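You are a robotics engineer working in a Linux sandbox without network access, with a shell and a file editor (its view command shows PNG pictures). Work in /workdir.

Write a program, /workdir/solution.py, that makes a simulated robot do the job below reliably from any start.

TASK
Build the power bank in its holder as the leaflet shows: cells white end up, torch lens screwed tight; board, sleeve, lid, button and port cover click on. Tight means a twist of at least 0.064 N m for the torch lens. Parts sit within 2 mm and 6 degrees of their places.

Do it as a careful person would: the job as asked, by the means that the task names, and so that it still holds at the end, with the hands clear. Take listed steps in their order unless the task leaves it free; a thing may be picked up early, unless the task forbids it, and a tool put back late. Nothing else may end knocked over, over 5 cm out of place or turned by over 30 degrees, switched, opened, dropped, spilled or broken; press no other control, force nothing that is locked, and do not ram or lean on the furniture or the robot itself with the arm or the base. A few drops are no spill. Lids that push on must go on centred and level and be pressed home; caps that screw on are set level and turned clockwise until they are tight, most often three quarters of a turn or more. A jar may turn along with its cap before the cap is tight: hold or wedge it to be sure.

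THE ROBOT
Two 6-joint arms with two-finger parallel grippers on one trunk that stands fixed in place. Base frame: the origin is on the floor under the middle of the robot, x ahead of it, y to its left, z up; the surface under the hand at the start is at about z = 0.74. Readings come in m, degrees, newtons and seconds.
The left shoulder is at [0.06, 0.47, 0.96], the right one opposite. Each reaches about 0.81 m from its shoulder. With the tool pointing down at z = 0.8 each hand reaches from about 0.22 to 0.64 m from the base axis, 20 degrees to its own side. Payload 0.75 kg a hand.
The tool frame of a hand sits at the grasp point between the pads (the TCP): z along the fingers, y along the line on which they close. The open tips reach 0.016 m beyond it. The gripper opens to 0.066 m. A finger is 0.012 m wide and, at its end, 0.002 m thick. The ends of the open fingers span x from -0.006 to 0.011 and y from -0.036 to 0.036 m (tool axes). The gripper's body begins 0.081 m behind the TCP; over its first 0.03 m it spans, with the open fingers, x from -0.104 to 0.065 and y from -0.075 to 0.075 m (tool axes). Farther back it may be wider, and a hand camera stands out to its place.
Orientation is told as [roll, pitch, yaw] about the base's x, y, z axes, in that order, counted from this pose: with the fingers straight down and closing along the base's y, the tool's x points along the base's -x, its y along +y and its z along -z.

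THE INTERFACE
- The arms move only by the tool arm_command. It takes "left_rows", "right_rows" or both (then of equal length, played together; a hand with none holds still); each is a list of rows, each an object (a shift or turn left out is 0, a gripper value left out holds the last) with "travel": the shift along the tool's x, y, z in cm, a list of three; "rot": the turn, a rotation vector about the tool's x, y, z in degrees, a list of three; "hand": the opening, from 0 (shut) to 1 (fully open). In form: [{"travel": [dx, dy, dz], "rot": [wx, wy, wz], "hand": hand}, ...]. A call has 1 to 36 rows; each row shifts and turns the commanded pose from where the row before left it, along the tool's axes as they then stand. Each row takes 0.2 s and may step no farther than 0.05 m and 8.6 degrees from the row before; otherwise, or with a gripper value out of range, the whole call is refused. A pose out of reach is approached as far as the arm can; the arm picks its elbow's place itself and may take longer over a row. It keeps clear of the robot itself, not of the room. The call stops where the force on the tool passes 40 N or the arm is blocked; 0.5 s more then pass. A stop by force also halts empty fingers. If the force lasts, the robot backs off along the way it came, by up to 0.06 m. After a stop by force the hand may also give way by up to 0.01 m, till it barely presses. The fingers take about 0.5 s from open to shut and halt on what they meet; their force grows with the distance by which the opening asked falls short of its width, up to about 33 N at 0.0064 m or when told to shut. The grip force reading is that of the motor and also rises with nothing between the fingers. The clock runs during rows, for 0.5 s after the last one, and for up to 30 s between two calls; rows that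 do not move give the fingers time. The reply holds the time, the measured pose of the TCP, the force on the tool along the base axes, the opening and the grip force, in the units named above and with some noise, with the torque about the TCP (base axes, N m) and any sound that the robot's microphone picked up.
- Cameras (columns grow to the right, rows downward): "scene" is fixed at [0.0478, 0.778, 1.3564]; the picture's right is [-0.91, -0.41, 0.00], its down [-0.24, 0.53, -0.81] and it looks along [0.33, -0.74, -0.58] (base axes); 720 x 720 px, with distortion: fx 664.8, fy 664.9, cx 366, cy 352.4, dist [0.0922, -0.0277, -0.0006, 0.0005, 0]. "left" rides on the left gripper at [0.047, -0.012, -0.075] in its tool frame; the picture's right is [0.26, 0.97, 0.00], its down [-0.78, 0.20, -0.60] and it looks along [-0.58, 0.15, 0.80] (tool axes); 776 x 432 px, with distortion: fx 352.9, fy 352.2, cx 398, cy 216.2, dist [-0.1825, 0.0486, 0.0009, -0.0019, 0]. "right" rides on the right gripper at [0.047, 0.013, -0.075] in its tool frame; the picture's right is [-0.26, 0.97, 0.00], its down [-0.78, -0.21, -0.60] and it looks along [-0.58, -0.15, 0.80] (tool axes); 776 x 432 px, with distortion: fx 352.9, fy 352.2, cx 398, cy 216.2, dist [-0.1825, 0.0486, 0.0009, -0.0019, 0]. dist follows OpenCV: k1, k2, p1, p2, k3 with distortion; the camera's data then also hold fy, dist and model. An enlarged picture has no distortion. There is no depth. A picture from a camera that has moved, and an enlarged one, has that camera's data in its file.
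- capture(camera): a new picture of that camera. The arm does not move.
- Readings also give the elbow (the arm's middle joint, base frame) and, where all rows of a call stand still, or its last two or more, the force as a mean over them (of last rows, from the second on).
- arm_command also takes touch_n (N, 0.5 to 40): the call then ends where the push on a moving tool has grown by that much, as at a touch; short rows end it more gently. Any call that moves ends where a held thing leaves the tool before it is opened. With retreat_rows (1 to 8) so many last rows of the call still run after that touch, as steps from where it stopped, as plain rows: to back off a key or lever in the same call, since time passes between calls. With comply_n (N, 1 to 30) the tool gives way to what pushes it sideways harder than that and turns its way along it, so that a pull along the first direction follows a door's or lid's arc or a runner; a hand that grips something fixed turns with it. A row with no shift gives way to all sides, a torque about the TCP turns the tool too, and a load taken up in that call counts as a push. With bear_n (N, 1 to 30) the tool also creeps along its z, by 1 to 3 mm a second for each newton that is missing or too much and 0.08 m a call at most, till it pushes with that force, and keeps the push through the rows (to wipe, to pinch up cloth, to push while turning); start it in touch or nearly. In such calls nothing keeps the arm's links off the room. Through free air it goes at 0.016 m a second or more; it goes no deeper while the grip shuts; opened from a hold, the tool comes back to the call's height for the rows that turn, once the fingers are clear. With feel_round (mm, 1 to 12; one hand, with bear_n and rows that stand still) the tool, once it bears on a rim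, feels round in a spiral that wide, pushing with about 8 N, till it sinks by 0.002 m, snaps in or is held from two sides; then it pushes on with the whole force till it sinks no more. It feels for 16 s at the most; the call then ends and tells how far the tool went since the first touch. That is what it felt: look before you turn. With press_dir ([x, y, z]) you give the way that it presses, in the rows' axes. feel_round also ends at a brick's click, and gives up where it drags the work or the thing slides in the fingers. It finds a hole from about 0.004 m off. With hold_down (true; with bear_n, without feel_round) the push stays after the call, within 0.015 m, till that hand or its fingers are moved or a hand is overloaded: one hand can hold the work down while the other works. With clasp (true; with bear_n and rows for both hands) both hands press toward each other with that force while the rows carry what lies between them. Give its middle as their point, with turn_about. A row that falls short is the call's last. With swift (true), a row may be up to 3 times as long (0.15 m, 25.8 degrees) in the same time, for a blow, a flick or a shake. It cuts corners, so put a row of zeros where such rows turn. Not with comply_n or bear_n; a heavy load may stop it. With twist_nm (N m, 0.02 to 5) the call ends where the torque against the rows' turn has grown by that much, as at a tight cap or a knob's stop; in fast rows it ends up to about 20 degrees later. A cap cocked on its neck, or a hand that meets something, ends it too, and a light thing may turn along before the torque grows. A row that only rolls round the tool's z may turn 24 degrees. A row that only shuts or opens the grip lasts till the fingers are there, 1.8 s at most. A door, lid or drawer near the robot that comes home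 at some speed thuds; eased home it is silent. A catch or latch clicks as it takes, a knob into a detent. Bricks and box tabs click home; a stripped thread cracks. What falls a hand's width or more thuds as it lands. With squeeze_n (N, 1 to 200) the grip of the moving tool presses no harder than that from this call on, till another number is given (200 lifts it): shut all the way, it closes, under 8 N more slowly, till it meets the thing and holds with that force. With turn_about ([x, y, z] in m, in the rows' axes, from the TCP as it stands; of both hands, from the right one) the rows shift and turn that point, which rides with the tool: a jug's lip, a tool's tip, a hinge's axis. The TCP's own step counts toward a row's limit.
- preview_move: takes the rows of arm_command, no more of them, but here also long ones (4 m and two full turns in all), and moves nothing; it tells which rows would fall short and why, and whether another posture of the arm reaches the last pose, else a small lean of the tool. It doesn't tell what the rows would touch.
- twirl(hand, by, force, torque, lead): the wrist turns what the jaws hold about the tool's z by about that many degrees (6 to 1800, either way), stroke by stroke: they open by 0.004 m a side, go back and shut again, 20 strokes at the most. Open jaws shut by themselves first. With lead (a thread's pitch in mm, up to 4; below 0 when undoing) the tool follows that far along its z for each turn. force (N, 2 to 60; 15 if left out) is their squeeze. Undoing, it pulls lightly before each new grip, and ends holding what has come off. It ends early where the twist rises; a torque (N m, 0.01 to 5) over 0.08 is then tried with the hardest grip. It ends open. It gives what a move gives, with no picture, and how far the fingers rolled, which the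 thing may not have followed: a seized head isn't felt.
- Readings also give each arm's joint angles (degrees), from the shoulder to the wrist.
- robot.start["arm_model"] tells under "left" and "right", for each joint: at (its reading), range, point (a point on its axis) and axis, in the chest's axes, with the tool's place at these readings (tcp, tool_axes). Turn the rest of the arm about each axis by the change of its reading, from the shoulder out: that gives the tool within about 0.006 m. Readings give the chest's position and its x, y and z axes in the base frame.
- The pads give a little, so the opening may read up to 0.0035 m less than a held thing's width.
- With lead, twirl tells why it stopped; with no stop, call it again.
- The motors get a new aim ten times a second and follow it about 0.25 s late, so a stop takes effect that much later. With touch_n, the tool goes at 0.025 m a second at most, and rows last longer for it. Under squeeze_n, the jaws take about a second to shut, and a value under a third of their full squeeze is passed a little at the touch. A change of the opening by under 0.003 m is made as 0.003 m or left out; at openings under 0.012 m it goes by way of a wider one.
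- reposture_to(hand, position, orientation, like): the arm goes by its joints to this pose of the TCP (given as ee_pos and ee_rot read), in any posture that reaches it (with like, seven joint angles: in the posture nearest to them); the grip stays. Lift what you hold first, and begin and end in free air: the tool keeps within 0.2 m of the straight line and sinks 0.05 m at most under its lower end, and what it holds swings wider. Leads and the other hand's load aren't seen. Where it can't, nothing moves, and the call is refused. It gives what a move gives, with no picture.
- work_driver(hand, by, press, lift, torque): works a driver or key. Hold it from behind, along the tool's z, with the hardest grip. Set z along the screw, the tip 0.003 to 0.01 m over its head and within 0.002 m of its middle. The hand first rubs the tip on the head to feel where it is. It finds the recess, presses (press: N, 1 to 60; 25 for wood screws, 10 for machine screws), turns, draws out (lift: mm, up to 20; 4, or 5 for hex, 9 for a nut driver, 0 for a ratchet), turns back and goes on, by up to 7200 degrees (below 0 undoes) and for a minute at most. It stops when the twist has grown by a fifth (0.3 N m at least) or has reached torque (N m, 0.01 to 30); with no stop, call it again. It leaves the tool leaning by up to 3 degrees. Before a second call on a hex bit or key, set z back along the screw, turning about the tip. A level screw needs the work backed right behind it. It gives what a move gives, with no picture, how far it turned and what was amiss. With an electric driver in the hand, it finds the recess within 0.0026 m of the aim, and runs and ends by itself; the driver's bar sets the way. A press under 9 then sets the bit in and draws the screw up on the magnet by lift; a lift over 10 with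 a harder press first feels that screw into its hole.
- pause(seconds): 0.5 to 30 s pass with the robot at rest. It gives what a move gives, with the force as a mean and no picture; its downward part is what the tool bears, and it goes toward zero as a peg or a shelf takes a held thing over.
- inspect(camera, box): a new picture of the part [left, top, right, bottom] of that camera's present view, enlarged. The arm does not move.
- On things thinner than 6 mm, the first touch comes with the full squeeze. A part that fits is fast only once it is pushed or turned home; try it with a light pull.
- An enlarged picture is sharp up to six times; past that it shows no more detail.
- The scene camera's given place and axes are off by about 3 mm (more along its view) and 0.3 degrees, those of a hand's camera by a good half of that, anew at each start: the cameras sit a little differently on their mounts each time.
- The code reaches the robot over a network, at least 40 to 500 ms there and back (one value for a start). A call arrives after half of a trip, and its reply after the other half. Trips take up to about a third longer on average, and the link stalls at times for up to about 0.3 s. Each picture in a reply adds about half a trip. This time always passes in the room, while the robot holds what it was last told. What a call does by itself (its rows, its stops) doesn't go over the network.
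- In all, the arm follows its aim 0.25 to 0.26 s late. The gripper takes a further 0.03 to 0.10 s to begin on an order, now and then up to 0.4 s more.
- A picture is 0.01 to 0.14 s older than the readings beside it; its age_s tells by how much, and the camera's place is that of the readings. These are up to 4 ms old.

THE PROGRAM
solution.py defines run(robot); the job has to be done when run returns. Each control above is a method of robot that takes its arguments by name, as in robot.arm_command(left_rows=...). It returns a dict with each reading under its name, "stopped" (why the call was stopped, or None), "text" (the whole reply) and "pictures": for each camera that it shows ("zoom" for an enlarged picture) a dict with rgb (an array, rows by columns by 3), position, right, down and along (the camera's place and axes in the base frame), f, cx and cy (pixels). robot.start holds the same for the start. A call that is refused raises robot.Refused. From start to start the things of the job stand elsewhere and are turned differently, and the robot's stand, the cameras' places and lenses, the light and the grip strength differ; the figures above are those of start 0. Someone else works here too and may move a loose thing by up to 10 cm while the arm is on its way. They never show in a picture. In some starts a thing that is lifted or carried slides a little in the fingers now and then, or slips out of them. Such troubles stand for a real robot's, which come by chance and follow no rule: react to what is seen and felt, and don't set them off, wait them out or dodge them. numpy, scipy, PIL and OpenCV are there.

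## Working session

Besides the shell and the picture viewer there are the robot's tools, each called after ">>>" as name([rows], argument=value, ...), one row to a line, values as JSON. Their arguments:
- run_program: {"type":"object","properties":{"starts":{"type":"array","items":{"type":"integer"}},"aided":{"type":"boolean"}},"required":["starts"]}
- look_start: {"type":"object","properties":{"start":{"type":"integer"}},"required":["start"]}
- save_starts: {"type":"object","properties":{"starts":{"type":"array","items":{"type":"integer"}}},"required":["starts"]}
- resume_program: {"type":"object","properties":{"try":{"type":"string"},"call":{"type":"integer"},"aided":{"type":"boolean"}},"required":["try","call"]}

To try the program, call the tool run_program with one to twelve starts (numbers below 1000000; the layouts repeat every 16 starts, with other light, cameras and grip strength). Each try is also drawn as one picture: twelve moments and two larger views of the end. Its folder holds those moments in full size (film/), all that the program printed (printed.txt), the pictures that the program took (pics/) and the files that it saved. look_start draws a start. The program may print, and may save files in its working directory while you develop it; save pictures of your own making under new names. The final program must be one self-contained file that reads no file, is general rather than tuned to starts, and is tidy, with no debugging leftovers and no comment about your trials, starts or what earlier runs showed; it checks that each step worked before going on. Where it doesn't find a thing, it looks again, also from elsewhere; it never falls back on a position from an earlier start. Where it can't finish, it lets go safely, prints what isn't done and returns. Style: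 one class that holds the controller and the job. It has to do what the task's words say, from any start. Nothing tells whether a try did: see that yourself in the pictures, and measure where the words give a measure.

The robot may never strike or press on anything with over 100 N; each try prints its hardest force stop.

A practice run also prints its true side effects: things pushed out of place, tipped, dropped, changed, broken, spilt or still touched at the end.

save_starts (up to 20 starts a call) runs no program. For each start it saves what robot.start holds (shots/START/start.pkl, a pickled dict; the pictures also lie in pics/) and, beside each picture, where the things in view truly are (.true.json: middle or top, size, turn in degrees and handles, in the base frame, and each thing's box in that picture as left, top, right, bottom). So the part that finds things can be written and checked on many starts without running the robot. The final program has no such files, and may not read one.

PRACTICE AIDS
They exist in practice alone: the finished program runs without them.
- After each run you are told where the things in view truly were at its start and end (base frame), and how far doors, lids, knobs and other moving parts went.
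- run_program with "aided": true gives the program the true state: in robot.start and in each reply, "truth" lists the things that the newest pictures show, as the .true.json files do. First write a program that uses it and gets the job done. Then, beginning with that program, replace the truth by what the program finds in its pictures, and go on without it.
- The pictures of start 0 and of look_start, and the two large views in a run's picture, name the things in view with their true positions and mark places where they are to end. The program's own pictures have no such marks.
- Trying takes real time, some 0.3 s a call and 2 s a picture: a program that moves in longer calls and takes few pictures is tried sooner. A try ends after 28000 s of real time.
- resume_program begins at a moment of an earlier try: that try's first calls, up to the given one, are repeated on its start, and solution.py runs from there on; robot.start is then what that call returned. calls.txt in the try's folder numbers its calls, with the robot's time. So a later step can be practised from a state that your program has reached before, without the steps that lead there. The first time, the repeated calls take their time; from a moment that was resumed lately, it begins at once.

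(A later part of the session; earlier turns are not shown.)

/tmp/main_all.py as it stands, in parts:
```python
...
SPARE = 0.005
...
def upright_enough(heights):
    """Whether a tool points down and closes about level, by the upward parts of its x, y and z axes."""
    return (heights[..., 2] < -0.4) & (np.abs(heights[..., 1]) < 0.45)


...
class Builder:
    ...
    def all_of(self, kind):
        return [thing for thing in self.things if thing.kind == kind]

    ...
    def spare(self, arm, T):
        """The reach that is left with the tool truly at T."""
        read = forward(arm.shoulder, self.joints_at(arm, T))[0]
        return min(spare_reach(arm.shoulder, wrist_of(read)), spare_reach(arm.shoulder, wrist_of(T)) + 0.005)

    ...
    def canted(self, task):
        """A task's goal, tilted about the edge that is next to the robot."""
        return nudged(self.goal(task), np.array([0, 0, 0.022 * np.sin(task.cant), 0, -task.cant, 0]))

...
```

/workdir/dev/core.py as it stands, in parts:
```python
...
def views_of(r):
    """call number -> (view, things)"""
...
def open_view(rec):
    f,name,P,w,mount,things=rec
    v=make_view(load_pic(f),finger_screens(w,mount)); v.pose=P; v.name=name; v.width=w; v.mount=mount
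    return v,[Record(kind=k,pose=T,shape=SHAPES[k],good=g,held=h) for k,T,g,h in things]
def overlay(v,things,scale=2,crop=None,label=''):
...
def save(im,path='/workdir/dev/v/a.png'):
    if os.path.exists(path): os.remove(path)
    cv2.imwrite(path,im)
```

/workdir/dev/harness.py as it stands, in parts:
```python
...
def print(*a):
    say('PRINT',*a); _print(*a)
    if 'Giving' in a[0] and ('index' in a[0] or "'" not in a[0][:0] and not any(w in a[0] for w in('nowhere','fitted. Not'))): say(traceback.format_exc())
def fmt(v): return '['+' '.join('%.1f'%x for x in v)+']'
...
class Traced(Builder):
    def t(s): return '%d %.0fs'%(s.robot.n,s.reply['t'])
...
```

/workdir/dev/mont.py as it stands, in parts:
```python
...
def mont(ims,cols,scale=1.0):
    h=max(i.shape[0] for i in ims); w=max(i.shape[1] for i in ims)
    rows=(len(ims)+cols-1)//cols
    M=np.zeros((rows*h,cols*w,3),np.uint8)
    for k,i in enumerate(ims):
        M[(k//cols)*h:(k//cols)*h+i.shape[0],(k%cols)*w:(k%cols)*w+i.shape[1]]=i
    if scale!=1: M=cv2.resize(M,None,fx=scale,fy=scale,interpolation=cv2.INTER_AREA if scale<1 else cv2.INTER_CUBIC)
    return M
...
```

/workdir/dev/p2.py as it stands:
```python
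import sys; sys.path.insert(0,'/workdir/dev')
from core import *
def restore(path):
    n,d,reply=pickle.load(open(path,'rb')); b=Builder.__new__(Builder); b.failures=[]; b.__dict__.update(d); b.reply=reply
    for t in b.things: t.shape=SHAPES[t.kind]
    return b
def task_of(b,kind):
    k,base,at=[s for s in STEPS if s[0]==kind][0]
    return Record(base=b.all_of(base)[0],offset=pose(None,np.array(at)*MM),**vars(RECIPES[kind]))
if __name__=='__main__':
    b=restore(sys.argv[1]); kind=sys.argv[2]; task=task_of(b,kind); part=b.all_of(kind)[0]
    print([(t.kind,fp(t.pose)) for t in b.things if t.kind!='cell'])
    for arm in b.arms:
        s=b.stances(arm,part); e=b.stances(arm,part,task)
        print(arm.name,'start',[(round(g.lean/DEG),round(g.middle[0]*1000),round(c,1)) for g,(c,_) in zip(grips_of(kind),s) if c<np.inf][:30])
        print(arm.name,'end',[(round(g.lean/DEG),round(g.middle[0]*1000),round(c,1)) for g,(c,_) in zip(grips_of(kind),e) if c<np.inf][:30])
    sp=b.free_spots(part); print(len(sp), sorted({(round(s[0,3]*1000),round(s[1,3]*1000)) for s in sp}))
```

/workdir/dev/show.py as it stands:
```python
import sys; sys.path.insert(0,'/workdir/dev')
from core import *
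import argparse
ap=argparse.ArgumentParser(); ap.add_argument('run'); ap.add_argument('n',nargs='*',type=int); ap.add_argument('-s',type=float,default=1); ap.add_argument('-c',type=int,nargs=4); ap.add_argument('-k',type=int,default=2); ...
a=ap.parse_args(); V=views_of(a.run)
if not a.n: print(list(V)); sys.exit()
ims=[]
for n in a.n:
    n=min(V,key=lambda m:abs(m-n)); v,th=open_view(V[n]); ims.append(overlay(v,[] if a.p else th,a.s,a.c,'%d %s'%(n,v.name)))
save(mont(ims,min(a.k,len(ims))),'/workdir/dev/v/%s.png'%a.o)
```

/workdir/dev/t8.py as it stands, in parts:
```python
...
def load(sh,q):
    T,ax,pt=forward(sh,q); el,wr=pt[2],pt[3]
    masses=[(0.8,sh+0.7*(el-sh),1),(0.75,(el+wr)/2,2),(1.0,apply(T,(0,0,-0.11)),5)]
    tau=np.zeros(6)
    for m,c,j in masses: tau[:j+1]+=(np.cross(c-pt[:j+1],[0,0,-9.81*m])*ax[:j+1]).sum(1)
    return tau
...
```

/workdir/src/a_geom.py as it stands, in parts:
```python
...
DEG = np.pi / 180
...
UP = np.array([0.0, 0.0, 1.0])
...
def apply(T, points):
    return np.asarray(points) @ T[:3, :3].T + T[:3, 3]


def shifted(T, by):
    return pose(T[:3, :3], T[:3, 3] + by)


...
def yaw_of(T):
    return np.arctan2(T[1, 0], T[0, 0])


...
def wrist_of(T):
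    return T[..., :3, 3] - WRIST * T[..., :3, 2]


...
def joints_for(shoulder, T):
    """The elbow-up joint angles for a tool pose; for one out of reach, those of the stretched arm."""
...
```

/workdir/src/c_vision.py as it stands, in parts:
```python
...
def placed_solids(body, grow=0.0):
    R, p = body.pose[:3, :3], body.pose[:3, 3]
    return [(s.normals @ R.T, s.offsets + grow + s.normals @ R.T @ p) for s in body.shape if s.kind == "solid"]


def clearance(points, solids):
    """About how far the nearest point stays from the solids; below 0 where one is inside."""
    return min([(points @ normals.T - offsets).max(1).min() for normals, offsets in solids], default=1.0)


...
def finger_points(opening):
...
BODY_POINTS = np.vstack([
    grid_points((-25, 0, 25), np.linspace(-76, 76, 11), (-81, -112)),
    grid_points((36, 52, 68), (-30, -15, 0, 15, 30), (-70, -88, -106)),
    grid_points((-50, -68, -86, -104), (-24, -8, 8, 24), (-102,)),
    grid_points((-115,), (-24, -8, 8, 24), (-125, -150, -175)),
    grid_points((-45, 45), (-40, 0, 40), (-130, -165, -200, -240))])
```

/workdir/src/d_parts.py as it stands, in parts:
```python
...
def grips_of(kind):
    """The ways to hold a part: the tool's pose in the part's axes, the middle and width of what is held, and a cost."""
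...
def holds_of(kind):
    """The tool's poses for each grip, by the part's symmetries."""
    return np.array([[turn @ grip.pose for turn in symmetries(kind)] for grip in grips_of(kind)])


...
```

```bash
cd /workdir; for s in 50 51 53 54; do echo == $s; grep -m1 "NONE" runs/028_start$s/log.txt; ls runs/028_start$s | grep none | head -1; done; for x in "50 cover" "51 sleeve" "53 board" "54 cover"; do set -- $x; f=$(ls -tr runs/028_start$1/ck_none*.pkl | sort -V | head -1); echo "== $f"; python3 dev/p2.py $f $2 | sed 's/np.float64//g' | cut -c1-700; done
```

```text
== 50
732 1296s PLAN cover [614.2 343.9 739.7 0.9 3.4 72.6] NONE cpu 1.1
ck_none732.pkl
== 51
604 1048s PLAN sleeve [627.8 -252.3 739.4 0.3 0.3 91.2] NONE cpu 1.1
ck_none604.pkl
== 53
488 798s PLAN board [590.3 109.4 740.8 0.1 5.0 83.9] NONE cpu 2.2
ck_none488.pkl
== 54
685 1454s PLAN cover [477.1 62.8 843.9 3.4 0.7 -93.8] NONE cpu 1.0
ck_none685.pkl
== runs/028_start50/ck_none732.pkl
[('holder', '[428.5 94.2 739.9 0.1 0.3 -90.4]'), ('rack', '[418.2 314.1 740.6 -0.0 0.0 91.9]'), ('sleeve', '[428.7 94.2 752.1 -0.2 0.6 -90.9]'), ('lid', '[428.4 94.6 827.9 -0.2 0.1 -90.9]'), ('lens', '[429.0 132.6 843.8 0.0 0.0 -90.9]'), ('button', '[317.3 198.5 740.5 -0.2 -0.3 3.9]'), ('cover', '[614.2 343.9 739.7 0.9 3.4 72.6]')]
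left start []
left end [(-48, 0, (2.9)), (-40, 0, (2.7)), (-32, 0, (2.4)), (-24, 0, (2.3)), (-16, 0, (2.2)), (-8, 0, (2.2)), (0, 0, (1.2)), (8, 0, (2.6)), (16, 0, (2.6)), (24, 0, (2.6)), (32, 0, (2.5)), (40, 0, (2.4)), (48, 0, (2.4)), (-48, 0, (2.6)), (-40, 0, (2.5)), (-32, 0, (2.4)), (-24, 0, (2.4)), (-16, 0, (2.4)), (-8, 0, (2.3)), (0, 0, (1.2)), (8, 0, (2.8)), (16, 0, (2.7)), (24, 0, (2.6)), (32, 0, (2.6)), (40, 0, (2.5)), (48, 0, (2.4))]
right start []
right end [(-48, 0, (2.3)), (-40, 0, (2.3)), (-32, 0, (2.3)), (-24, 0, (3.2)), (24, 0, (3.4)), (32, 0, (2.6)), (40, 0, (2.5)), (48, 0, (2.4)), (-48, 0, (2.8)), (-40, 0, (3.4)), (32, 0, (6.9)), (40, 0, (3.4)), (48, 0, (2.8))]
3117 [(249, -340), (249, -320), (249, -300), (249, -280), (249, -260), (249, -240), (249, -220), (249, -200), (249, -180), (249, -160), (249, 0), (249, 20), (249, 40), (249, 60), (249, 80), (249, 100), (249, 120), (249, 140), (249, 160), (249, 180), (249, 200), (249, 220), (249, 240), (249, 260), (249, 280), (249, 300), (249, 320), (249, 340), (249, 360), (249, 380), (249, 400), (269, -340), (269, -320), (269, -300), (269, -280), (269, -260), (269, -240), (269, -220), (269, -200), (269, -180), (269, 20), (269, 40), (269, 60), (269, 80), (269, 100), (269, 120), (269, 140), (269, 160), (269, 180), (269, 200), (269, 220), (269, 240), (269, 260), (269, 280), (269, 300), (269, 320), (269, 340), (
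== runs/028_start51/ck_none604.pkl
[('deep', '[472.4 57.6 748.7 -1.6 0.2 -89.2]'), ('blue', '[473.0 56.4 748.2 -0.2 0.0 -88.7]'), ('red', '[472.5 57.0 816.2 0.3 3.6 -88.5]'), ('holder', '[471.5 55.1 745.5 1.1 10.4 -88.7]'), ('shallow', '[472.9 56.8 807.3 -0.4 0.1 -88.7]'), ('sleeve', '[627.8 -252.3 739.4 0.3 0.3 91.2]'), ('lid', '[515.3 -289.8 739.1 -0.1 -0.0 86.5]'), ('lens', '[401.7 362.3 739.0 -0.3 0.1 -2.4]'), ('button', '[299.6 21.5 740.3 -0.2 0.1 3.2]'), ('cover', '[321.0 106.3 740.1 -0.2 -5.1 85.4]'), ('board', '[472.9 57.8 821.7 0.0 0.0 -88.6]')]
left start []
left end []
right start [(-48, 0, (0.9)), (-48, -15, (0.9)), (-48, 15, (1.0)), (-48, -30, (0.8)), (-48, 30, (1.1)), (-48, -42, (0.8)), (-48, 42, (1.3)), (-40, 0, (0.8)), (-40, -15, (0.7)), (-40, 15, (1.0)), (-40, -30, (0.7)), (-40, 30, (1.1)), (-40, -42, (0.7)), (-40, 42, (1.3)), (-32, 0, (1.0)), (-32, -15, (0.8)), (-32, 15, (1.2)), (-32, -30, (0.7)), (-32, 30, (1.4)), (-32, -42, (0.7)), (-32, 42, (1.8)), (-24, 0, (1.5)), (-24, -15, (1.2)), (-24, 15, (2.3)), (-24, -30, (1.0)), (-24, 30, (4.9)), (-24, -42, (0.9)), (-16, -15, (2.6)), (-16, -30, (1.5)), (-16, -42, (1.3))]
right end []
582 [(292, -320), (292, 200), (292, 360), (312, -340), (312, -320), (312, -300), (312, -280), (312, -260), (312, 180), (312, 200), (312, 320), (312, 360), (332, -340), (332, -320), (332, -300), (332, -280), (332, -260), (332, 20), (332, 160), (332, 180), (332, 200), (332, 220), (332, 320), (332, 340), (332, 360), (352, -340), (352, -320), (352, -300), (352, -280), (352, -260), (352, -240), (352, 0), (352, 20), (352, 40), (352, 160), (352, 180), (352, 200), (352, 220), (352, 240), (352, 300), (352, 320), (352, 340), (352, 360), (372, -340), (372, -320), (372, -300), (372, -280), (372, -260), (372, -240), (372, 20), (372, 40), (372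, 60), (372, 80), (372, 100), (372, 120), (372, 140), (372, 160
== runs/028_start53/ck_none488.pkl
[('deep', '[529.6 148.8 751.1 -0.2 -0.8 -89.9]'), ('blue', '[528.5 149.9 748.8 -0.2 -0.0 -89.1]'), ('red', '[528.4 149.1 816.6 -0.2 0.6 -90.0]'), ('holder', '[529.9 149.1 739.4 -0.3 0.4 -89.7]'), ('shallow', '[528.9 149.5 807.4 0.1 0.2 -89.9]'), ('rack', '[536.7 349.7 740.5 -0.0 -0.0 92.0]'), ('sleeve', '[682.6 -201.0 740.2 -0.2 0.4 19.3]'), ('lid', '[558.5 -202.4 740.2 -0.3 -0.1 -98.1]'), ('board', '[590.3 109.4 740.8 0.1 5.0 83.9]'), ('lens', '[457.3 416.0 739.3 -0.6 0.3 10.7]'), ('button', '[401.5 228.1 740.5 -0.4 -0.2 8.8]'), ('cover', '[413.4 315.5 740.7 -1.6 3.1 83.5]')]
left start []
left end [(-48, 0, (0.7)), (-48, -15, (0.7)), (-48, 15, (0.8)), (-48, -30, (0.7)), (-48, 30, (0.9)), (-48, -42, (0.7)), (-48, 42, (1.0)), (-40, 0, (0.6)), (-40, -15, (0.6)), (-40, 15, (0.7)), (-40, -30, (0.7)), (-40, 30, (0.7)), (-40, -42, (0.7)), (-40, 42, (0.7)), (-32, 0, (0.6)), (-32, -15, (0.6)), (-32, 15, (0.6)), (-32, -30, (0.6)), (-32, 30, (0.6)), (-32, -42, (0.6)), (-32, 42, (0.6)), (-24, 0, (0.5)), (-24, -15, (0.5)), (-24, 15, (0.5)), (-24, -30, (0.5)), (-24, 30, (0.5)), (-24, -42, (0.5)), (-24, 42, (0.5)), (-16, 0, (0.5)), (-16, -15, (0.5))]
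right start []
right end []
1635 [(350, -340), (350, -320), (350, -300), (350, -280), (350, -260), (350, -180), (350, -160), (350, -120), (350, 80), (350, 100), (350, 120), (350, 140), (350, 160), (350, 180), (350, 200), (350, 320), (350, 340), (350, 360), (350, 380), (350, 400), (370, -340), (370, -320), (370, -300), (370, -280), (370, -260), (370, -160), (370, 80), (370, 100), (370, 120), (370, 140), (370, 160), (370, 180), (370, 200), (370, 360), (370, 380), (370, 400), (390, -340), (390, -320), (390, -300), (390, -280), (390, -260), (390, -140), (390, 80), (390, 100), (390, 120), (390, 140), (390, 160), (390, 180), (390, 360), (390, 380), (390, 400), (410, -320), (410, -300), (410, -280), (410, -260), (410, 80), (4
== runs/028_start54/ck_none685.pkl
[('holder', '[478.9 95.3 739.7 -0.1 0.6 -90.7]'), ('rack', '[477.4 295.8 741.3 -0.2 0.5 84.8]'), ('sleeve', '[478.5 95.3 753.8 0.3 0.3 -90.7]'), ('lid', '[481.1 98.3 832.1 -1.0 0.3 -91.5]'), ('lens', '[479.5 134.4 842.8 -0.5 1.4 -90.6]'), ('button', '[369.7 303.2 740.0 -0.1 -0.2 0.4]'), ('cover', '[477.1 62.8 843.9 3.4 0.7 -93.8]')]
left start []
left end [(-48, 0, (3.0)), (-40, 0, (2.7)), (-32, 0, (2.5)), (-24, 0, (2.3)), (-16, 0, (2.2)), (-8, 0, (2.6)), (0, 0, (5.3)), (8, 0, (2.9)), (16, 0, (2.6)), (24, 0, (2.6)), (32, 0, (2.6)), (40, 0, (2.6)), (48, 0, (2.6)), (0, 0, (5.5))]
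right start []
right end [(-48, 0, (2.4)), (-40, 0, (2.9)), (32, 0, (7.8)), (40, 0, (3.1)), (48, 0, (2.6))]
2918 [(299, -340), (299, -320), (299, -300), (299, -280), (299, -260), (299, -240), (299, -220), (299, -200), (299, -180), (299, -160), (299, -140), (299, -120), (299, -100), (299, -80), (299, 0), (299, 20), (299, 40), (299, 60), (299, 80), (299, 100), (299, 120), (299, 140), (299, 160), (299, 180), (299, 200), (299, 220), (299, 240), (299, 260), (299, 280), (299, 300), (299, 320), (299, 340), (299, 360), (299, 380), (299, 400), (319, -340), (319, -320), (319, -300), (319, -280), (319, -260), (319, -240), (319, -220), (319, -200), (319, -180), (319, 20), (319, 40), (319, 60), (319, 80), (319, 100), (319, 120), (319, 140), (319, 160), (319, 180), (319, 200), (319, 220), (319, 240), (319, 260)
```

```bash
cd /workdir; cat > dev/p4.py <<'E'
import sys; sys.path.insert(0,'/workdir/dev')
from p2 import *
def why(b,kind,end=False,part=None):
    part=part or [t for t in b.all_of(kind) if not t.built][0]; where=part.pose
    if end: task=task_of(b,kind); where=shifted(b.canted(task),max(task.leave,0)*UP)
    named=[(t.kind,placed_solids(t)) for t in b.things if t is not part]+[('leaflet',b.fixtures[:1]),('wall',b.fixtures[1:])]
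    rows=[]
    for arm in b.arms:
        for g,holds in zip(grips_of(kind),holds_of(kind)):
            for T in where@holds:
                q=joints_for(arm.shoulder,T)
                if not upright_enough(T[2,:3]) or wrist_of(T)[0] < 0.2 or abs(q[3]) > 75 * DEG or not 12 * DEG < q[4] < 118 * DEG or abs(q[5]) > 167 * DEG: continue
                sp=b.spare(arm,T)
                if sp<-0.01: continue
                F,B=apply(T,finger_points(g.opening)),apply(T,BODY_POINTS)
                f=min((clearance(F,s),k) for k,s in named); d=min((clearance(B,s),k) for k,s in named)
                rows.append((min(f[0]-0.0015,d[0]-0.006,sp-SPARE),arm.name[0],'lean %.0f mid %s w%.0f yaw %.0f sp %.0f fing %.1f %s body %.1f %s'%(g.lean/DEG,fmt(g.middle*1000),g.width*1000,yaw_of(T)/DEG,sp*1000,f[0]*1000,f[1],d[0]*1000,d[1])))
    for r in sorted(rows,reverse=True)[:6]: print('%.1f'%(r[0]*1000),*r[1:])
if __name__=='__main__': why(restore(sys.argv[1]),sys.argv[2],len(sys.argv)>3)
E
python3 dev/p4.py runs/028_start50/ck_none732.pkl cover; echo; python3 dev/p4.py runs/028_start53/ck_none488.pkl board; echo;  python3 dev/p4.py runs/028_start54/ck_none685.pkl cover; python3 dev/show.py runs/028_start50 | cut -c1-900 | tail -c 300; python3 dev/show.py runs/028_start53 | tail -c 200
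```

```text
-10.9 l lean 32 mid [0.0 0.0 6.9] w28 yaw -17 sp 126 fing -9.4 leaflet body -3.3 leaflet
-10.9 l lean -32 mid [0.0 0.0 6.9] w28 yaw 163 sp 122 fing -9.4 leaflet body -3.5 leaflet
-11.4 l lean -32 mid [0.0 0.0 6.9] w20 yaw 75 sp -6 fing 18.0 leaflet body -0.8 leaflet
-11.7 l lean -24 mid [0.0 0.0 6.9] w20 yaw 74 sp 2 fing 15.1 leaflet body -5.7 leaflet
-12.1 l lean 24 mid [0.0 0.0 6.9] w20 yaw -106 sp 1 fing 15.1 leaflet body -6.1 leaflet
-13.1 l lean 32 mid [0.0 0.0 6.9] w20 yaw -105 sp -8 fing 18.0 leaflet body 7.4 leaflet

-3.7 l lean 16 mid [35.0 0.0 11.0] w20 yaw -6 sp 10 fing -2.2 shallow body 15.2 red
-7.2 l lean 24 mid [35.0 0.0 11.2] w20 yaw -6 sp 33 fing -5.7 cell body 5.9 red
-7.7 l lean 48 mid [-38.0 0.0 8.6] w14 yaw -6 sp 41 fing -3.7 shallow body -1.7 red
-8.4 l lean -24 mid [35.0 0.0 11.2] w20 yaw 174 sp 29 fing -5.7 cell body -2.4 shallow
-8.4 l lean 32 mid [35.0 0.0 11.2] w20 yaw -6 sp 54 fing -4.6 shallow body -2.4 red
-8.5 l lean -16 mid [35.0 0.0 11.0] w20 yaw 174 sp 5 fing -2.2 shallow body -2.5 red

-1.7 l lean 8 mid [0.0 0.0 6.6] w20 yaw -94 sp 19 fing -0.2 lid body 85.8 lens
-1.7 l lean -8 mid [0.0 0.0 6.6] w20 yaw 86 sp 15 fing -0.2 lid body 74.5 lens
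-1.8 l lean 16 mid [0.0 0.0 6.9] w20 yaw -94 sp 37 fing -0.3 lid body 82.8 lens
-1.8 l lean -16 mid [0.0 0.0 6.9] w20 yaw 86 sp 34 fing -0.3 lid body 64.4 lens
-1.9 l lean -24 mid [0.0 0.0 6.9] w20 yaw 87 sp 51 fing -0.4 lid body 52.9 lens
-1.9 l lean 24 mid [0.0 0.0 6.9] w20 yaw -93 sp 54 fing -0.4 lid body 68.9 lens
1, 343, 345, 347, 349, 351, 353, 356, 358, 360, 362, 364, 367, 369, 371, 386, 388, 390, 392, 394, 397, 399, 401, 408, 411, 413, 415, 420, 422, 424, 426, 433, 436, 438, 440, 446, 451, 454, 456, 458, 462, 465, 467, 472, 476, 478, 480, 482, 486, 488, 490, 497, 501, 503, 505, 511, 513, 515, 517, 521, 5
436, 438, 444, 446, 448, 457, 459, 461, 463, 465, 471, 473, 475, 483, 488, 491, 493, 495, 497, 499, 501, 503, 505, 507, 509, 511, 513, 515, 517, 519, 521, 523, 525, 527, 529, 531, 533, 535, 537, 539]
```

```bash
cd /workdir; python3 - <<'E'
import sys; sys.path.insert(0,'/workdir/dev')
from core import *
V=views_of('runs/028_start50'); k=[n for n in V if n>732][:5]
ims=[overlay(*open_view(V[n]),1,None,str(n)) for n in k[:4:2]]
V=views_of('runs/028_start53'); k=[n for n in V if n>488][:5]
ims+=[overlay(*open_view(V[n]),1,None,str(n)) for n in k[:4:2]]
save(mont(ims,2))
E
python3 - <<'E'
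import json,glob
for s in (2,5):
  for f in glob.glob('/workdir/shots/%d/pics/*.true.json'%s):
    for t in json.load(open(f)):
        if any(w in str(t) for w in('port cover','power button')): print(s,t)
E
```

```text
(no output)
```

View /workdir/dev/v/a.png

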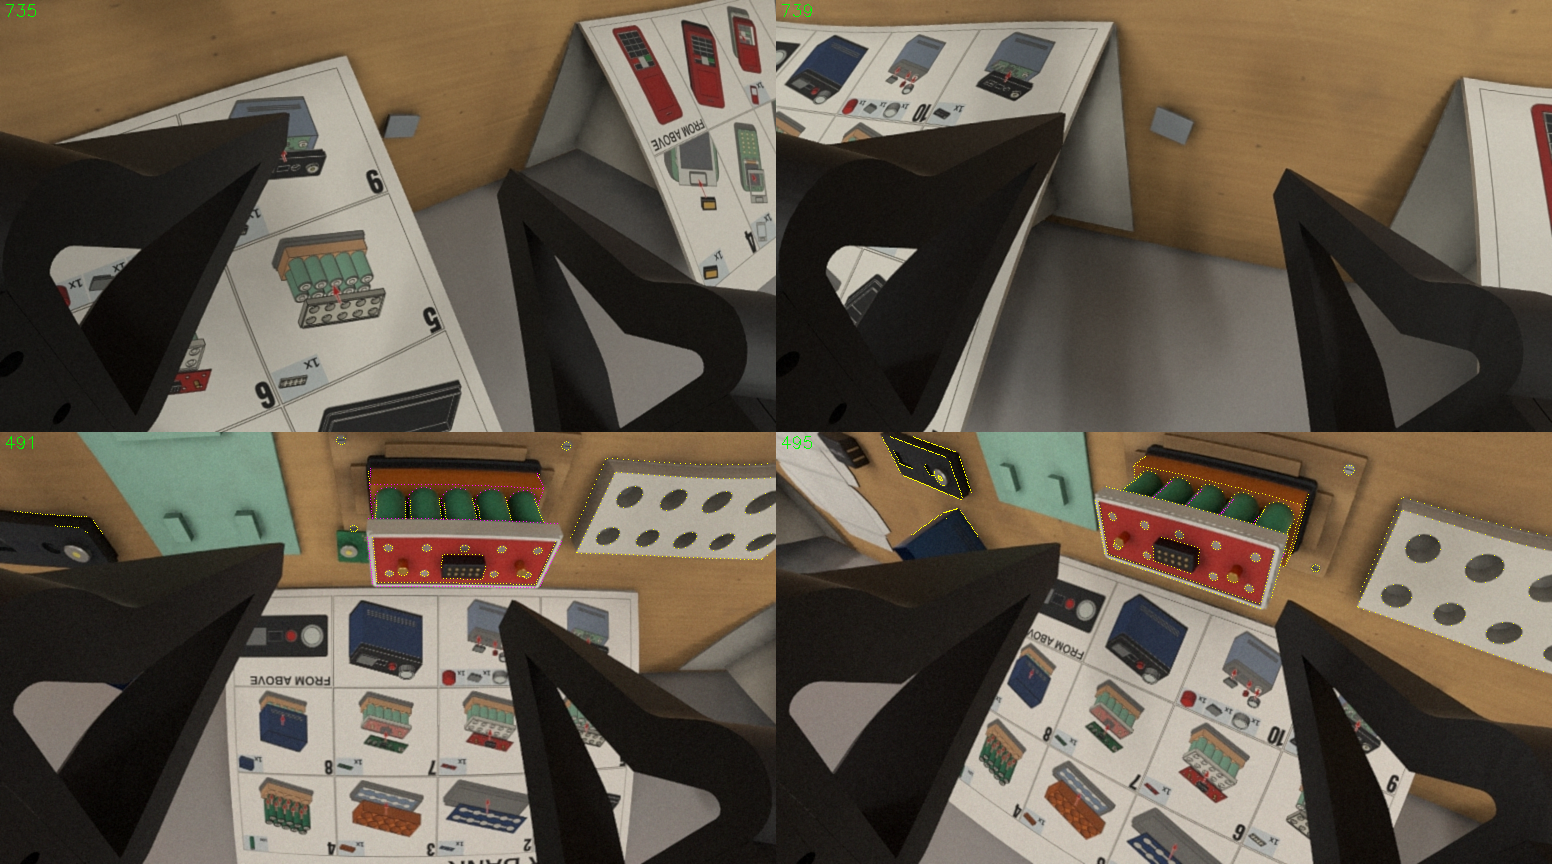

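```bash
cd /workdir; sed -n 2,110p runs/028_start56/log.txt | cut -c1-150 | grep -v "steer" | head -100
```

```text
48 46s PLAN blue [337.7 -211.2 749.8 0.1 -0.0 89.2] right direct cost 1.5 lean -8 at [0.0 0.0 0.1] cpu 1.4
50 83s look r holder:238/0.93/4 cell?:61/0.52/2 
52 86s look r holder:259/0.77/0 cell?:51/0.51/1 
52 86s PLAN blue [338.6 -210.3 750.1 0.1 -0.1 89.2] right direct cost 1.7 lean -8 at [0.0 0.0 0.1] cpu 1.3
54 93s look r blue:190/1.00/8 holder:33/0.91/1 cell?:52/0.46/0 
56 96s look r blue:207/1.00/1 holder:21/1.00/0 
58 97s look r blue:219/0.99/2 holder?:3/1.00/0 
61 103s attach blue width 41.8 33.1
63 104s look r blue:192/0.99/2 holder?:0/0.00/0 cell?:27/0.48/0 hand[0.8 0.0 -0.3 -2.1 0.0 -0.0]
65 110s look r blue:191/0.99/0 holder?:0/0.00/0 hand[0.8 0.0 -0.4 -2.4 -0.1 -0.1]
67 112s look r blue:191/0.99/0 holder:26/0.92/0 hand[0.8 0.0 -0.5 -2.7 -0.1 -0.1]
69 114s look r blue:191/0.96/0 holder:27/1.00/1 hand[0.8 -0.1 -0.5 -2.8 -0.1 -0.1]
    f 90 [2.8 3.2 12.1 0.1 -0.0 179.7] F [-1.3 -3.2 1.0]
92 152s look r blue:162/0.94/1 holder:193/0.73/2 
92 152s REL blue [-1.9 -0.1 -0.4 0.3 -0.1 -0.5] 
92 152s PLAN deep [385.7 -58.1 739.8 -0.1 0.0 58.9] right direct cost 0.8 lean -8 at [0.0 0.0 18.0] cpu 1.2
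94 156s look r deep:167/1.00/0 holder:248/0.85/0 cell?:59/0.41/1 
96 158s look r deep:84/1.00/0 holder:270/0.72/3 cell?:52/0.48/2 
96 158s PLAN deep [385.7 -58.1 739.8 -0.1 0.1 58.8] right direct cost 0.8 lean -8 at [0.0 0.0 18.0] cpu 1.0
98 164s look r deep:271/0.99/1 holder:178/0.87/1 cell?:60/0.43/1 
100 166s look r deep:290/0.99/1 holder:156/0.86/0 cell?:74/0.54/0 cell?:54/0.50/3 
102 168s look r deep:301/0.98/2 holder:121/0.88/4 
104 172s attach deep width 42.9 32.6
106 173s look r deep:265/0.92/1 holder:121/0.77/1 cell?:73/0.53/0 hand[-0.2 -0.7 0.2 -0.1 -0.1 0.1]
108 178s look r deep:266/0.95/0 holder?:0/0.00/0 hand[-0.2 -0.7 0.2 -0.1 -0.1 0.1]
110 180s look r deep:264/0.97/0 holder?:0/0.00/0 hand[-0.2 -0.8 0.1 -0.2 -0.1 0.1]
112 182s look r deep:264/0.96/0 holder:17/1.00/1 hand[-0.2 -0.8 0.1 -0.2 -0.2 0.1]
    f 113 [2.6 0.4 7.7 0.5 0.2 179.8] F [-2.3 -3.3 7.5]
    f 114 [1.4 -0.1 7.5 0.4 0.0 179.7] F [-1.0 -3.0 8.2]
    f 115 [-0.4 -0.8 7.7 0.4 0.1 179.8] F [-4.5 -4.8 7.1]
    f 116 [-1.9 0.8 7.7 0.4 0.1 180.0] F [-1.0 -2.8 7.7]
    f 117 [-1.5 -0.3 7.8 0.4 0.2 179.9] F [-3.7 -4.3 7.6]
    f 118 [-1.6 -0.2 7.8 0.4 0.3 -179.9] F [0.1 0.8 10.5]
120 194s look r deep:264/0.98/0 holder?:0/0.00/0 hand[-0.4 -0.8 0.1 -0.2 -0.7 0.1]
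    f 121 [-1.0 -1.5 7.6 0.4 0.1 -179.6] F [-4.2 -3.7 7.5]
    f 122 [-0.9 -1.4 7.6 0.5 0.3 -179.9] F [0.5 0.1 10.6]
    f 123 [0.4 -0.7 7.6 0.4 0.2 -179.9] F [-3.1 -2.5 5.9]
    f 124 [1.5 -0.8 7.6 0.5 0.2 -180.0] F [-2.7 -3.8 7.3]
    f 125 [1.4 -0.8 7.5 0.5 0.2 -180.0] F [-3.7 -4.5 9.5]
    f 126 [1.2 -0.6 7.5 0.4 0.1 -179.8] F [-2.0 -2.7 10.1]
    f 127 [2.7 -2.3 8.1 -0.0 -0.3 179.5] F [-0.8 -0.8 1.6]
128 206s look r deep:265/0.99/0 holder?:8/0.88/2 hand[-0.4 -0.8 0.1 -0.3 -1.1 0.1]
    f 129 [0.8 -1.2 7.5 0.3 -0.2 179.9] F [-5.4 -5.1 8.7]
    f 130 [-0.4 0.0 7.6 0.5 -0.1 180.0] F [-1.6 -0.8 9.7]
    f 131 [0.7 -0.9 7.6 0.5 0.0 179.9] F [-2.2 -3.1 7.2]
    f 132 [1.1 -1.0 7.5 0.3 0.0 -180.0] F [-4.6 -4.0 8.9]
    f 133 [-0.3 1.5 7.3 0.4 -0.1 -180.0] F [-2.0 -2.9 8.3]
    f 134 [-0.5 1.5 7.2 0.5 0.1 180.0] F [-1.2 -2.1 11.6]
    f 135 [0.6 -0.3 8.9 -0.1 -0.2 179.6] F [0.5 1.1 -2.2]
136 218s look r deep:265/0.99/0 holder?:4/0.50/1 hand[-0.5 -0.8 0.1 -0.3 -1.5 0.2]
    f 137 [-0.8 1.3 7.9 0.8 0.2 179.9] F [-1.0 -0.3 9.6]
    f 138 [-1.1 1.6 7.8 0.6 0.2 179.9] F [-4.5 -5.1 10.2]
    f 139 [-0.5 1.1 7.8 0.7 0.3 179.9] F [2.9 2.6 10.5]
    f 140 [0.3 0.4 7.9 0.6 0.3 179.9] F [-2.0 -2.5 6.7]
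    f 141 [0.6 -0.2 7.8 0.4 0.2 179.8] F [0.6 0.9 8.8]
    f 142 [1.1 0.4 7.7 0.6 0.1 179.9] F [-2.4 -1.8 8.8]
    f 143 [1.7 -1.0 8.0 0.2 -0.0 179.7] F [-0.1 -0.2 2.2]
144 231s look r deep:266/0.99/0 holder?:6/1.00/3 hand[-0.6 -0.8 0.1 -0.3 -1.9 0.2]
    f 145 [0.2 -0.2 7.9 0.3 0.0 -180.0] F [-2.3 -2.0 8.0]
    f 146 [0.3 -0.1 7.8 0.7 0.2 179.8] F [2.6 2.3 11.7]
    f 147 [0.5 -1.1 8.1 0.5 0.1 -179.9] F [-3.4 -3.8 6.4]
    f 148 [-0.8 -1.4 7.8 0.4 0.0 179.9] F [-2.8 -4.6 7.1]
    f 149 [-0.7 -1.3 7.8 0.6 0.2 179.9] F [-2.9 -2.7 8.7]
    f 150 [-1.2 0.3 8.0 0.5 0.1 179.9] F [-0.7 -1.9 8.8]
152 243s look r deep:267/0.99/0 holder?:0/0.00/0 hand[-0.7 -0.8 0.1 -0.4 -2.3 0.2]
    f 153 [-0.4 -2.2 7.9 0.6 0.2 -179.7] F [-1.6 -1.9 8.5]
    f 154 [-0.3 -2.0 7.7 0.3 0.1 -179.7] F [-4.6 -4.2 8.3]
    f 155 [-0.6 -0.7 7.5 0.3 0.0 179.9] F [-3.0 -3.4 8.7]
    f 156 [0.2 -1.3 7.7 0.6 0.3 -180.0] F [-0.7 -0.4 7.9]
    f 157 [2.1 -0.5 7.6 0.4 0.3 -179.8] F [-1.8 -1.1 9.7]
    f 158 [1.7 -0.1 7.6 0.4 0.2 180.0] F [-3.8 -4.5 9.2]
PRINT Trying again: the deep doesn't go in.
161 265s look r deep:267/0.93/0 holder:89/0.56/6 hand[-0.8 -0.8 0.1 -0.4 -2.7 0.2]
163 268s look r deep:267/1.00/0 holder:24/0.62/2 cell?:46/0.50/4 hand[-0.8 -0.9 0.0 -0.4 -2.7 0.3]
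165 270s look r deep:267/1.00/0 holder?:24/0.54/1 cell?:41/0.54/3 hand[-0.8 -0.9 0.0 -0.4 -2.8 0.3]
    f 166 [-1.0 1.4 -0.2 -0.2 -0.6 -0.5] F [0.4 1.4 7.0]
    f 167 [-3.1 1.6 -5.2 -0.3 -0.0 -0.1] F [0.4 0.9 1.1]
169 274s look r deep:303/1.00/1 holder:24/0.62/1 
169 274s REL deep [-0.4 0.5 -0.2 -0.1 0.3 -0.5] 
170 276s ROUND deep [315.4 -60.1 739.8 -0.3 0.1 59.5]
172 283s look r holder:202/0.85/9 
174 290s look r holder:201/0.85/1 
176 297s look r holder:203/0.99/8 
178 303s look r blue?:177/0.42/0 holder:246/0.91/4 
180 309s look r holder:248/0.92/5 
180 309s FOUND [315.4 -60.0 739.5 -0.0 0.1 59.5] cpu 3
180 309s PLAN deep [315.4 -60.0 739.5 -0.0 0.1 59.5] right direct cost 1.0 lean 8 at [0.0 0.0 18.0] cpu 1.1
182 317s look r holder:36/0.81/4 deep:325/1.00/2 
184 319s look r holder:25/1.00/1 deep:311/1.00/1 
186 321s look r holder:12/0.92/1 deep:303/1.00/2 
188 324s attach deep width 42.9 33.2
190 326s look r holder:18/0.94/0 deep:264/0.94/1 hand[-0.4 -0.9 -0.2 -0.1 -0.1 0.5]
192 332s look r holder?:53/0.51/19 deep:264/0.90/0 hand[-0.4 -0.9 -0.2 -0.1 -0.1 0.5]
194 334s look r holder?:37/0.49/4 deep:265/0.95/0 hand[-0.4 -0.8 -0.3 -0.0 -0.1 0.5]
196 336s look r holder?:35/0.51/10 deep:265/0.94/0 hand[-0.4 -0.8 -0.3 -0.0 -0.2 0.5]
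    f 197 [0.3 -1.8 8.3 0.3 0.1 -0.5] F [-4.3 -3.9 9.5]
    f 198 [-0.9 0.1 8.1 0.5 0.2 -0.0] F [-0.2 -0.6 7.1]
    f 199 [-0.7 -0.0 8.0 0.8 0.4 -0.2] F [2.8 2.9 11.4]
    f 200 [-0.2 -1.0 8.1 0.6 0.4 -0.0] F [-0.1 -0.2 9.0]
    f 201 [1.2 -1.5 8.0 0.4 0.3 0.2] F [-3.7 -4.7 7.6]
```

```bash
cd /workdir; python3 dev/show.py runs/028_start56 52 96 112 176 -s 1.5 -c 130 0 680 300 -k 2; sed -n 110,175p runs/028_start56/log.txt | cut -c1-150 | grep -v "steer" | grep -vE "^    f 2[01]" | head -50
```

```text
214 362s look r holder:35/0.74/1 deep:262/0.94/6 hand[0.6 -0.8 -1.1 0.2 4.3 0.3]
216 364s look r holder:35/0.63/0 deep:262/0.92/0 hand[0.6 -0.8 -1.1 0.3 4.3 0.3]
    f 220 [2.8 -0.5 6.7 0.6 0.2 0.1] F [-2.4 -2.1 7.3]
    f 221 [2.1 -0.3 6.3 0.3 -0.2 -0.1] F [-0.8 -1.5 5.8]
    f 222 [-0.2 -2.0 5.7 0.5 0.1 -0.3] F [-0.6 -0.9 4.6]
    f 223 [-0.3 -2.2 5.9 0.5 0.2 -0.1] F [1.5 2.8 -0.4]
224 376s look r holder?:39/0.54/0 deep:264/0.94/0 hand[0.7 -0.8 -1.2 0.2 5.0 0.2]
    f 225 [-0.2 -2.1 3.1 0.2 0.0 0.1] F [-1.6 -0.8 2.4]
    f 226 [-0.8 -1.0 -0.2 0.3 0.2 0.1] F [-0.7 0.2 5.9]
    f 227 [-0.9 -0.1 -1.8 0.6 0.4 0.3] F [1.2 1.5 1.0]
229 382s look r holder:15/0.87/2 deep:309/0.89/7 
229 382s REL deep [2.5 -2.6 -1.8 -0.1 0.2 0.4] 
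229 382s PLAN cell [437.7 49.9 743.4 -0.3 -0.1 -0.6] right direct cost 1.5 lean -24 at [0.0 0.0 58.6] cpu 0.5
231 388s look r cell:77/0.91/1 deep:128/0.89/3 
233 390s look r cell:77/0.88/1 deep:167/0.90/1 
236 396s attach cell width 17.0 32.5
238 397s look r cell:61/0.87/3 deep:109/0.85/0 hand[-0.3 -1.7 1.2 0.9 1.1 -0.3]
240 401s look r cell:63/0.97/1 cell?:46/0.37/4 deep:231/0.95/1 hand[0.6 -1.0 0.7 0.4 1.7 -0.3]
242 403s look r holder?:31/0.23/1 cell:62/0.90/0 deep:295/0.91/0 hand[0.6 -0.8 0.6 0.5 1.4 -0.3]
244 404s look r holder?:29/0.24/2 cell:62/0.89/0 deep:306/0.89/0 hand[0.6 -0.8 0.6 0.7 1.2 -0.3]
    f 245 [1.9 -1.4 21.4 0.6 -0.1 75.1] F [-0.9 0.3 3.3]
    f 246 [1.4 -1.4 15.8 0.6 0.1 75.1] F [0.2 0.8 0.6]
    f 247 [1.8 -2.0 8.3 -0.1 -0.0 75.2] F [-0.7 -1.3 -0.1]
    f 248 [1.5 -2.3 8.0 -0.2 0.0 75.3] F [-1.9 -1.0 0.8]
250 412s look r holder?:30/0.23/0 cell:68/0.90/1 deep:316/0.85/0 
250 412s REL cell [-0.3 0.3 -0.6 0.2 0.1 0.2] 
250 412s PLAN cell [475.7 86.6 743.3 0.3 -0.2 2.5] left direct cost 3.6 lean 40 at [0.0 0.0 57.9] cpu 0.4
254 428s look l holder?:41/0.15/0 cell:79/0.72/0 deep:59/0.97/23 
256 430s look l cell?:72/0.54/0 cell:78/0.65/0 cell?:34/0.38/4 
261 439s attach cell width 17.0 32.9
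263 441s look l holder?:46/0.22/0 cell:35/0.89/1 deep:68/0.97/4 hand[0.3 0.8 -0.5 0.7 0.2 0.1]
265 448s look l cell:32/0.84/0 deep:15/0.93/3 hand[0.2 0.7 -0.5 0.5 0.3 0.1]
267 449s look l cell:29/0.90/0 deep?:13/0.54/0 hand[0.3 0.6 -0.6 0.1 0.4 0.1]
269 451s look l cell:29/0.90/0 deep:12/0.83/0 hand[0.3 0.4 -0.5 0.8 0.3 0.1]
    f 270 [-1.8 -2.8 16.2 -0.4 0.6 134.4] F [-1.7 2.4 0.8]
    f 271 [1.0 0.4 15.3 0.1 -0.3 134.4] F [-4.4 4.4 7.4]
    f 272 [1.5 1.2 15.2 0.3 -0.2 134.4] F [-4.1 4.4 6.4]
274 457s look l cell:25/0.84/3 deep:17/0.76/2 hand[0.0 0.4 -0.0 4.9 -0.9 0.1]
    f 275 [-2.5 0.6 18.0 -0.3 0.4 136.1] F [-2.8 4.6 1.6]
    f 276 [1.3 3.0 17.6 0.5 -0.3 135.9] F [0.1 0.4 4.9]
    f 277 [1.5 3.0 17.4 0.6 -0.2 135.8] F [0.6 0.7 4.1]
279 463s look l cell:23/0.87/0 deep:22/0.77/1 hand[0.0 0.3 0.2 5.8 -1.2 0.0]
    f 280 [-2.1 -1.3 19.2 -0.1 0.4 136.0] F [-0.6 -0.4 0.4]
    f 281 [1.2 2.3 18.1 0.5 -0.3 136.3] F [-1.0 -0.2 2.8]
    f 282 [1.8 2.9 17.8 0.7 -0.5 136.3] F [1.5 -2.1 7.1]
284 469s look l cell:20/0.85/0 deep:21/0.86/6 hand[0.1 0.4 0.7 6.0 -1.3 0.0]
    f 285 [-1.1 -1.6 22.6 -0.1 0.1 134.7] F [-1.1 1.9 4.1]
    f 286 [0.3 -0.5 22.4 -0.2 0.0 134.6] F [-3.6 4.8 4.2]
    f 287 [0.5 0.7 22.6 0.0 0.0 134.6] F [-2.7 2.8 4.0]
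289 476s look l cell:20/0.85/0 deep:31/0.90/7 hand[0.2 0.3 0.6 6.3 -1.4 0.0]
```

View /workdir/dev/v/a.png

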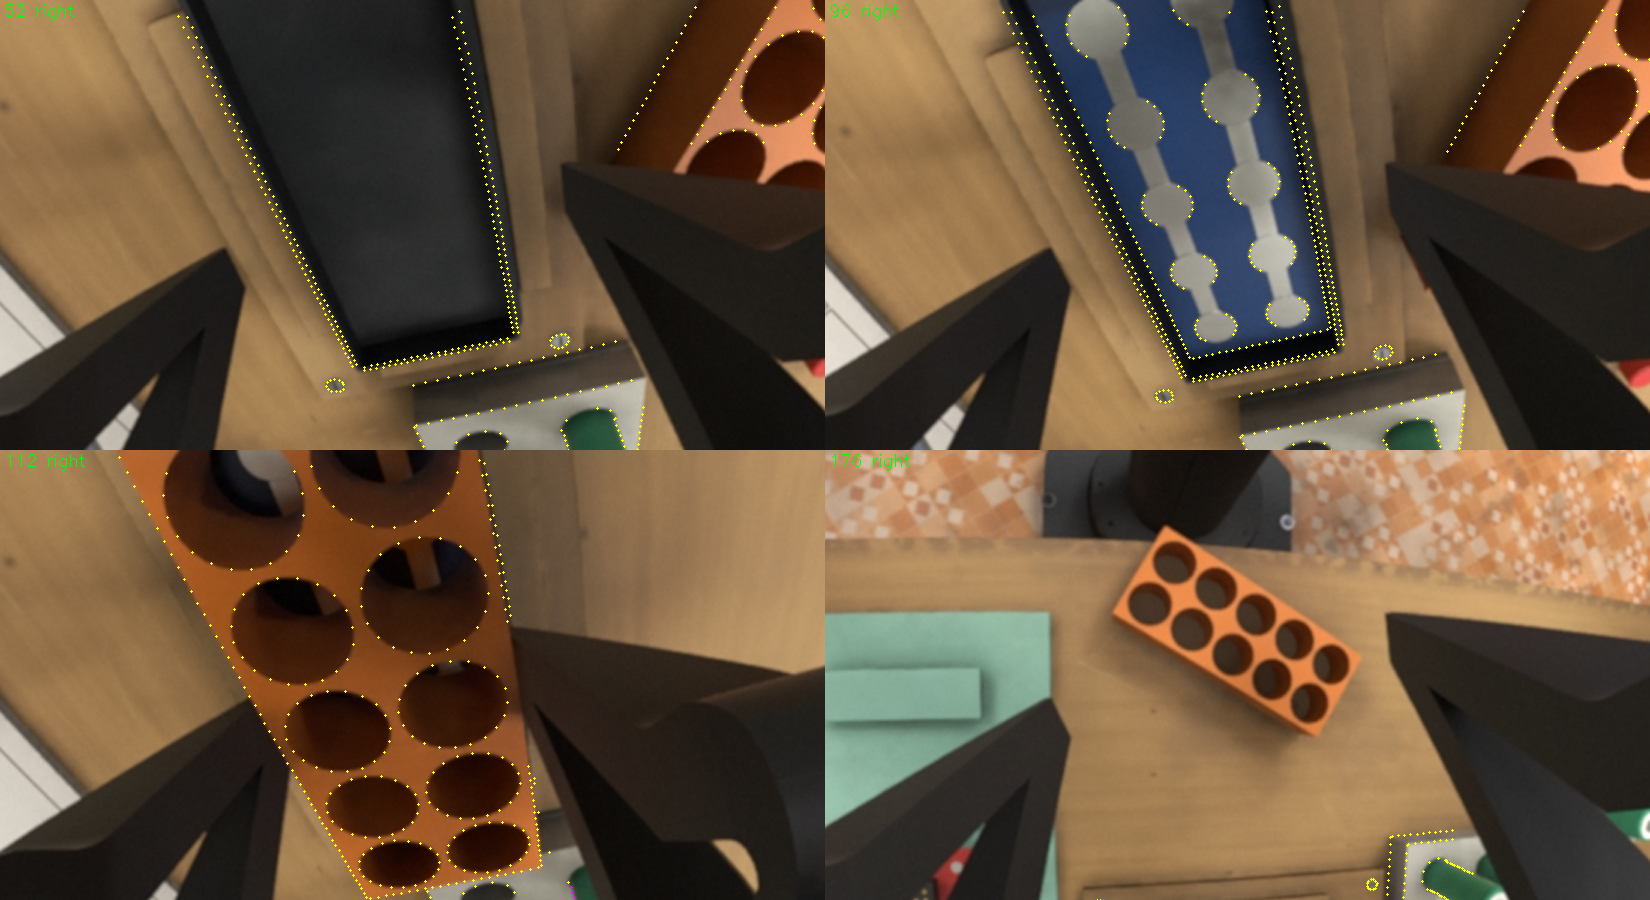

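```bash
cd /workdir; python3 dev/show.py runs/028_start56 108 176 214 229 250 265 -s 1 -k 2; head -1 runs/028_start56/log.txt
```

```text
48 46s SURVEY deep[386 -59] blue[ 338 -211] red[ 426 -213] holder[477 -57] shallow[ 325 -376] rack[454 122] sleeve[ 616 -449] lid[ 440 -425] board[ 514 -214] cell[307 235] cell[576 215] cell[549  85] cell[474 121] cell[473 158] cell[474  86] cell[436  49] cell[435 122] cell[436  85] cell[406 158] lens[353 162] button[338  61] cover[537 163] MISSING []
```

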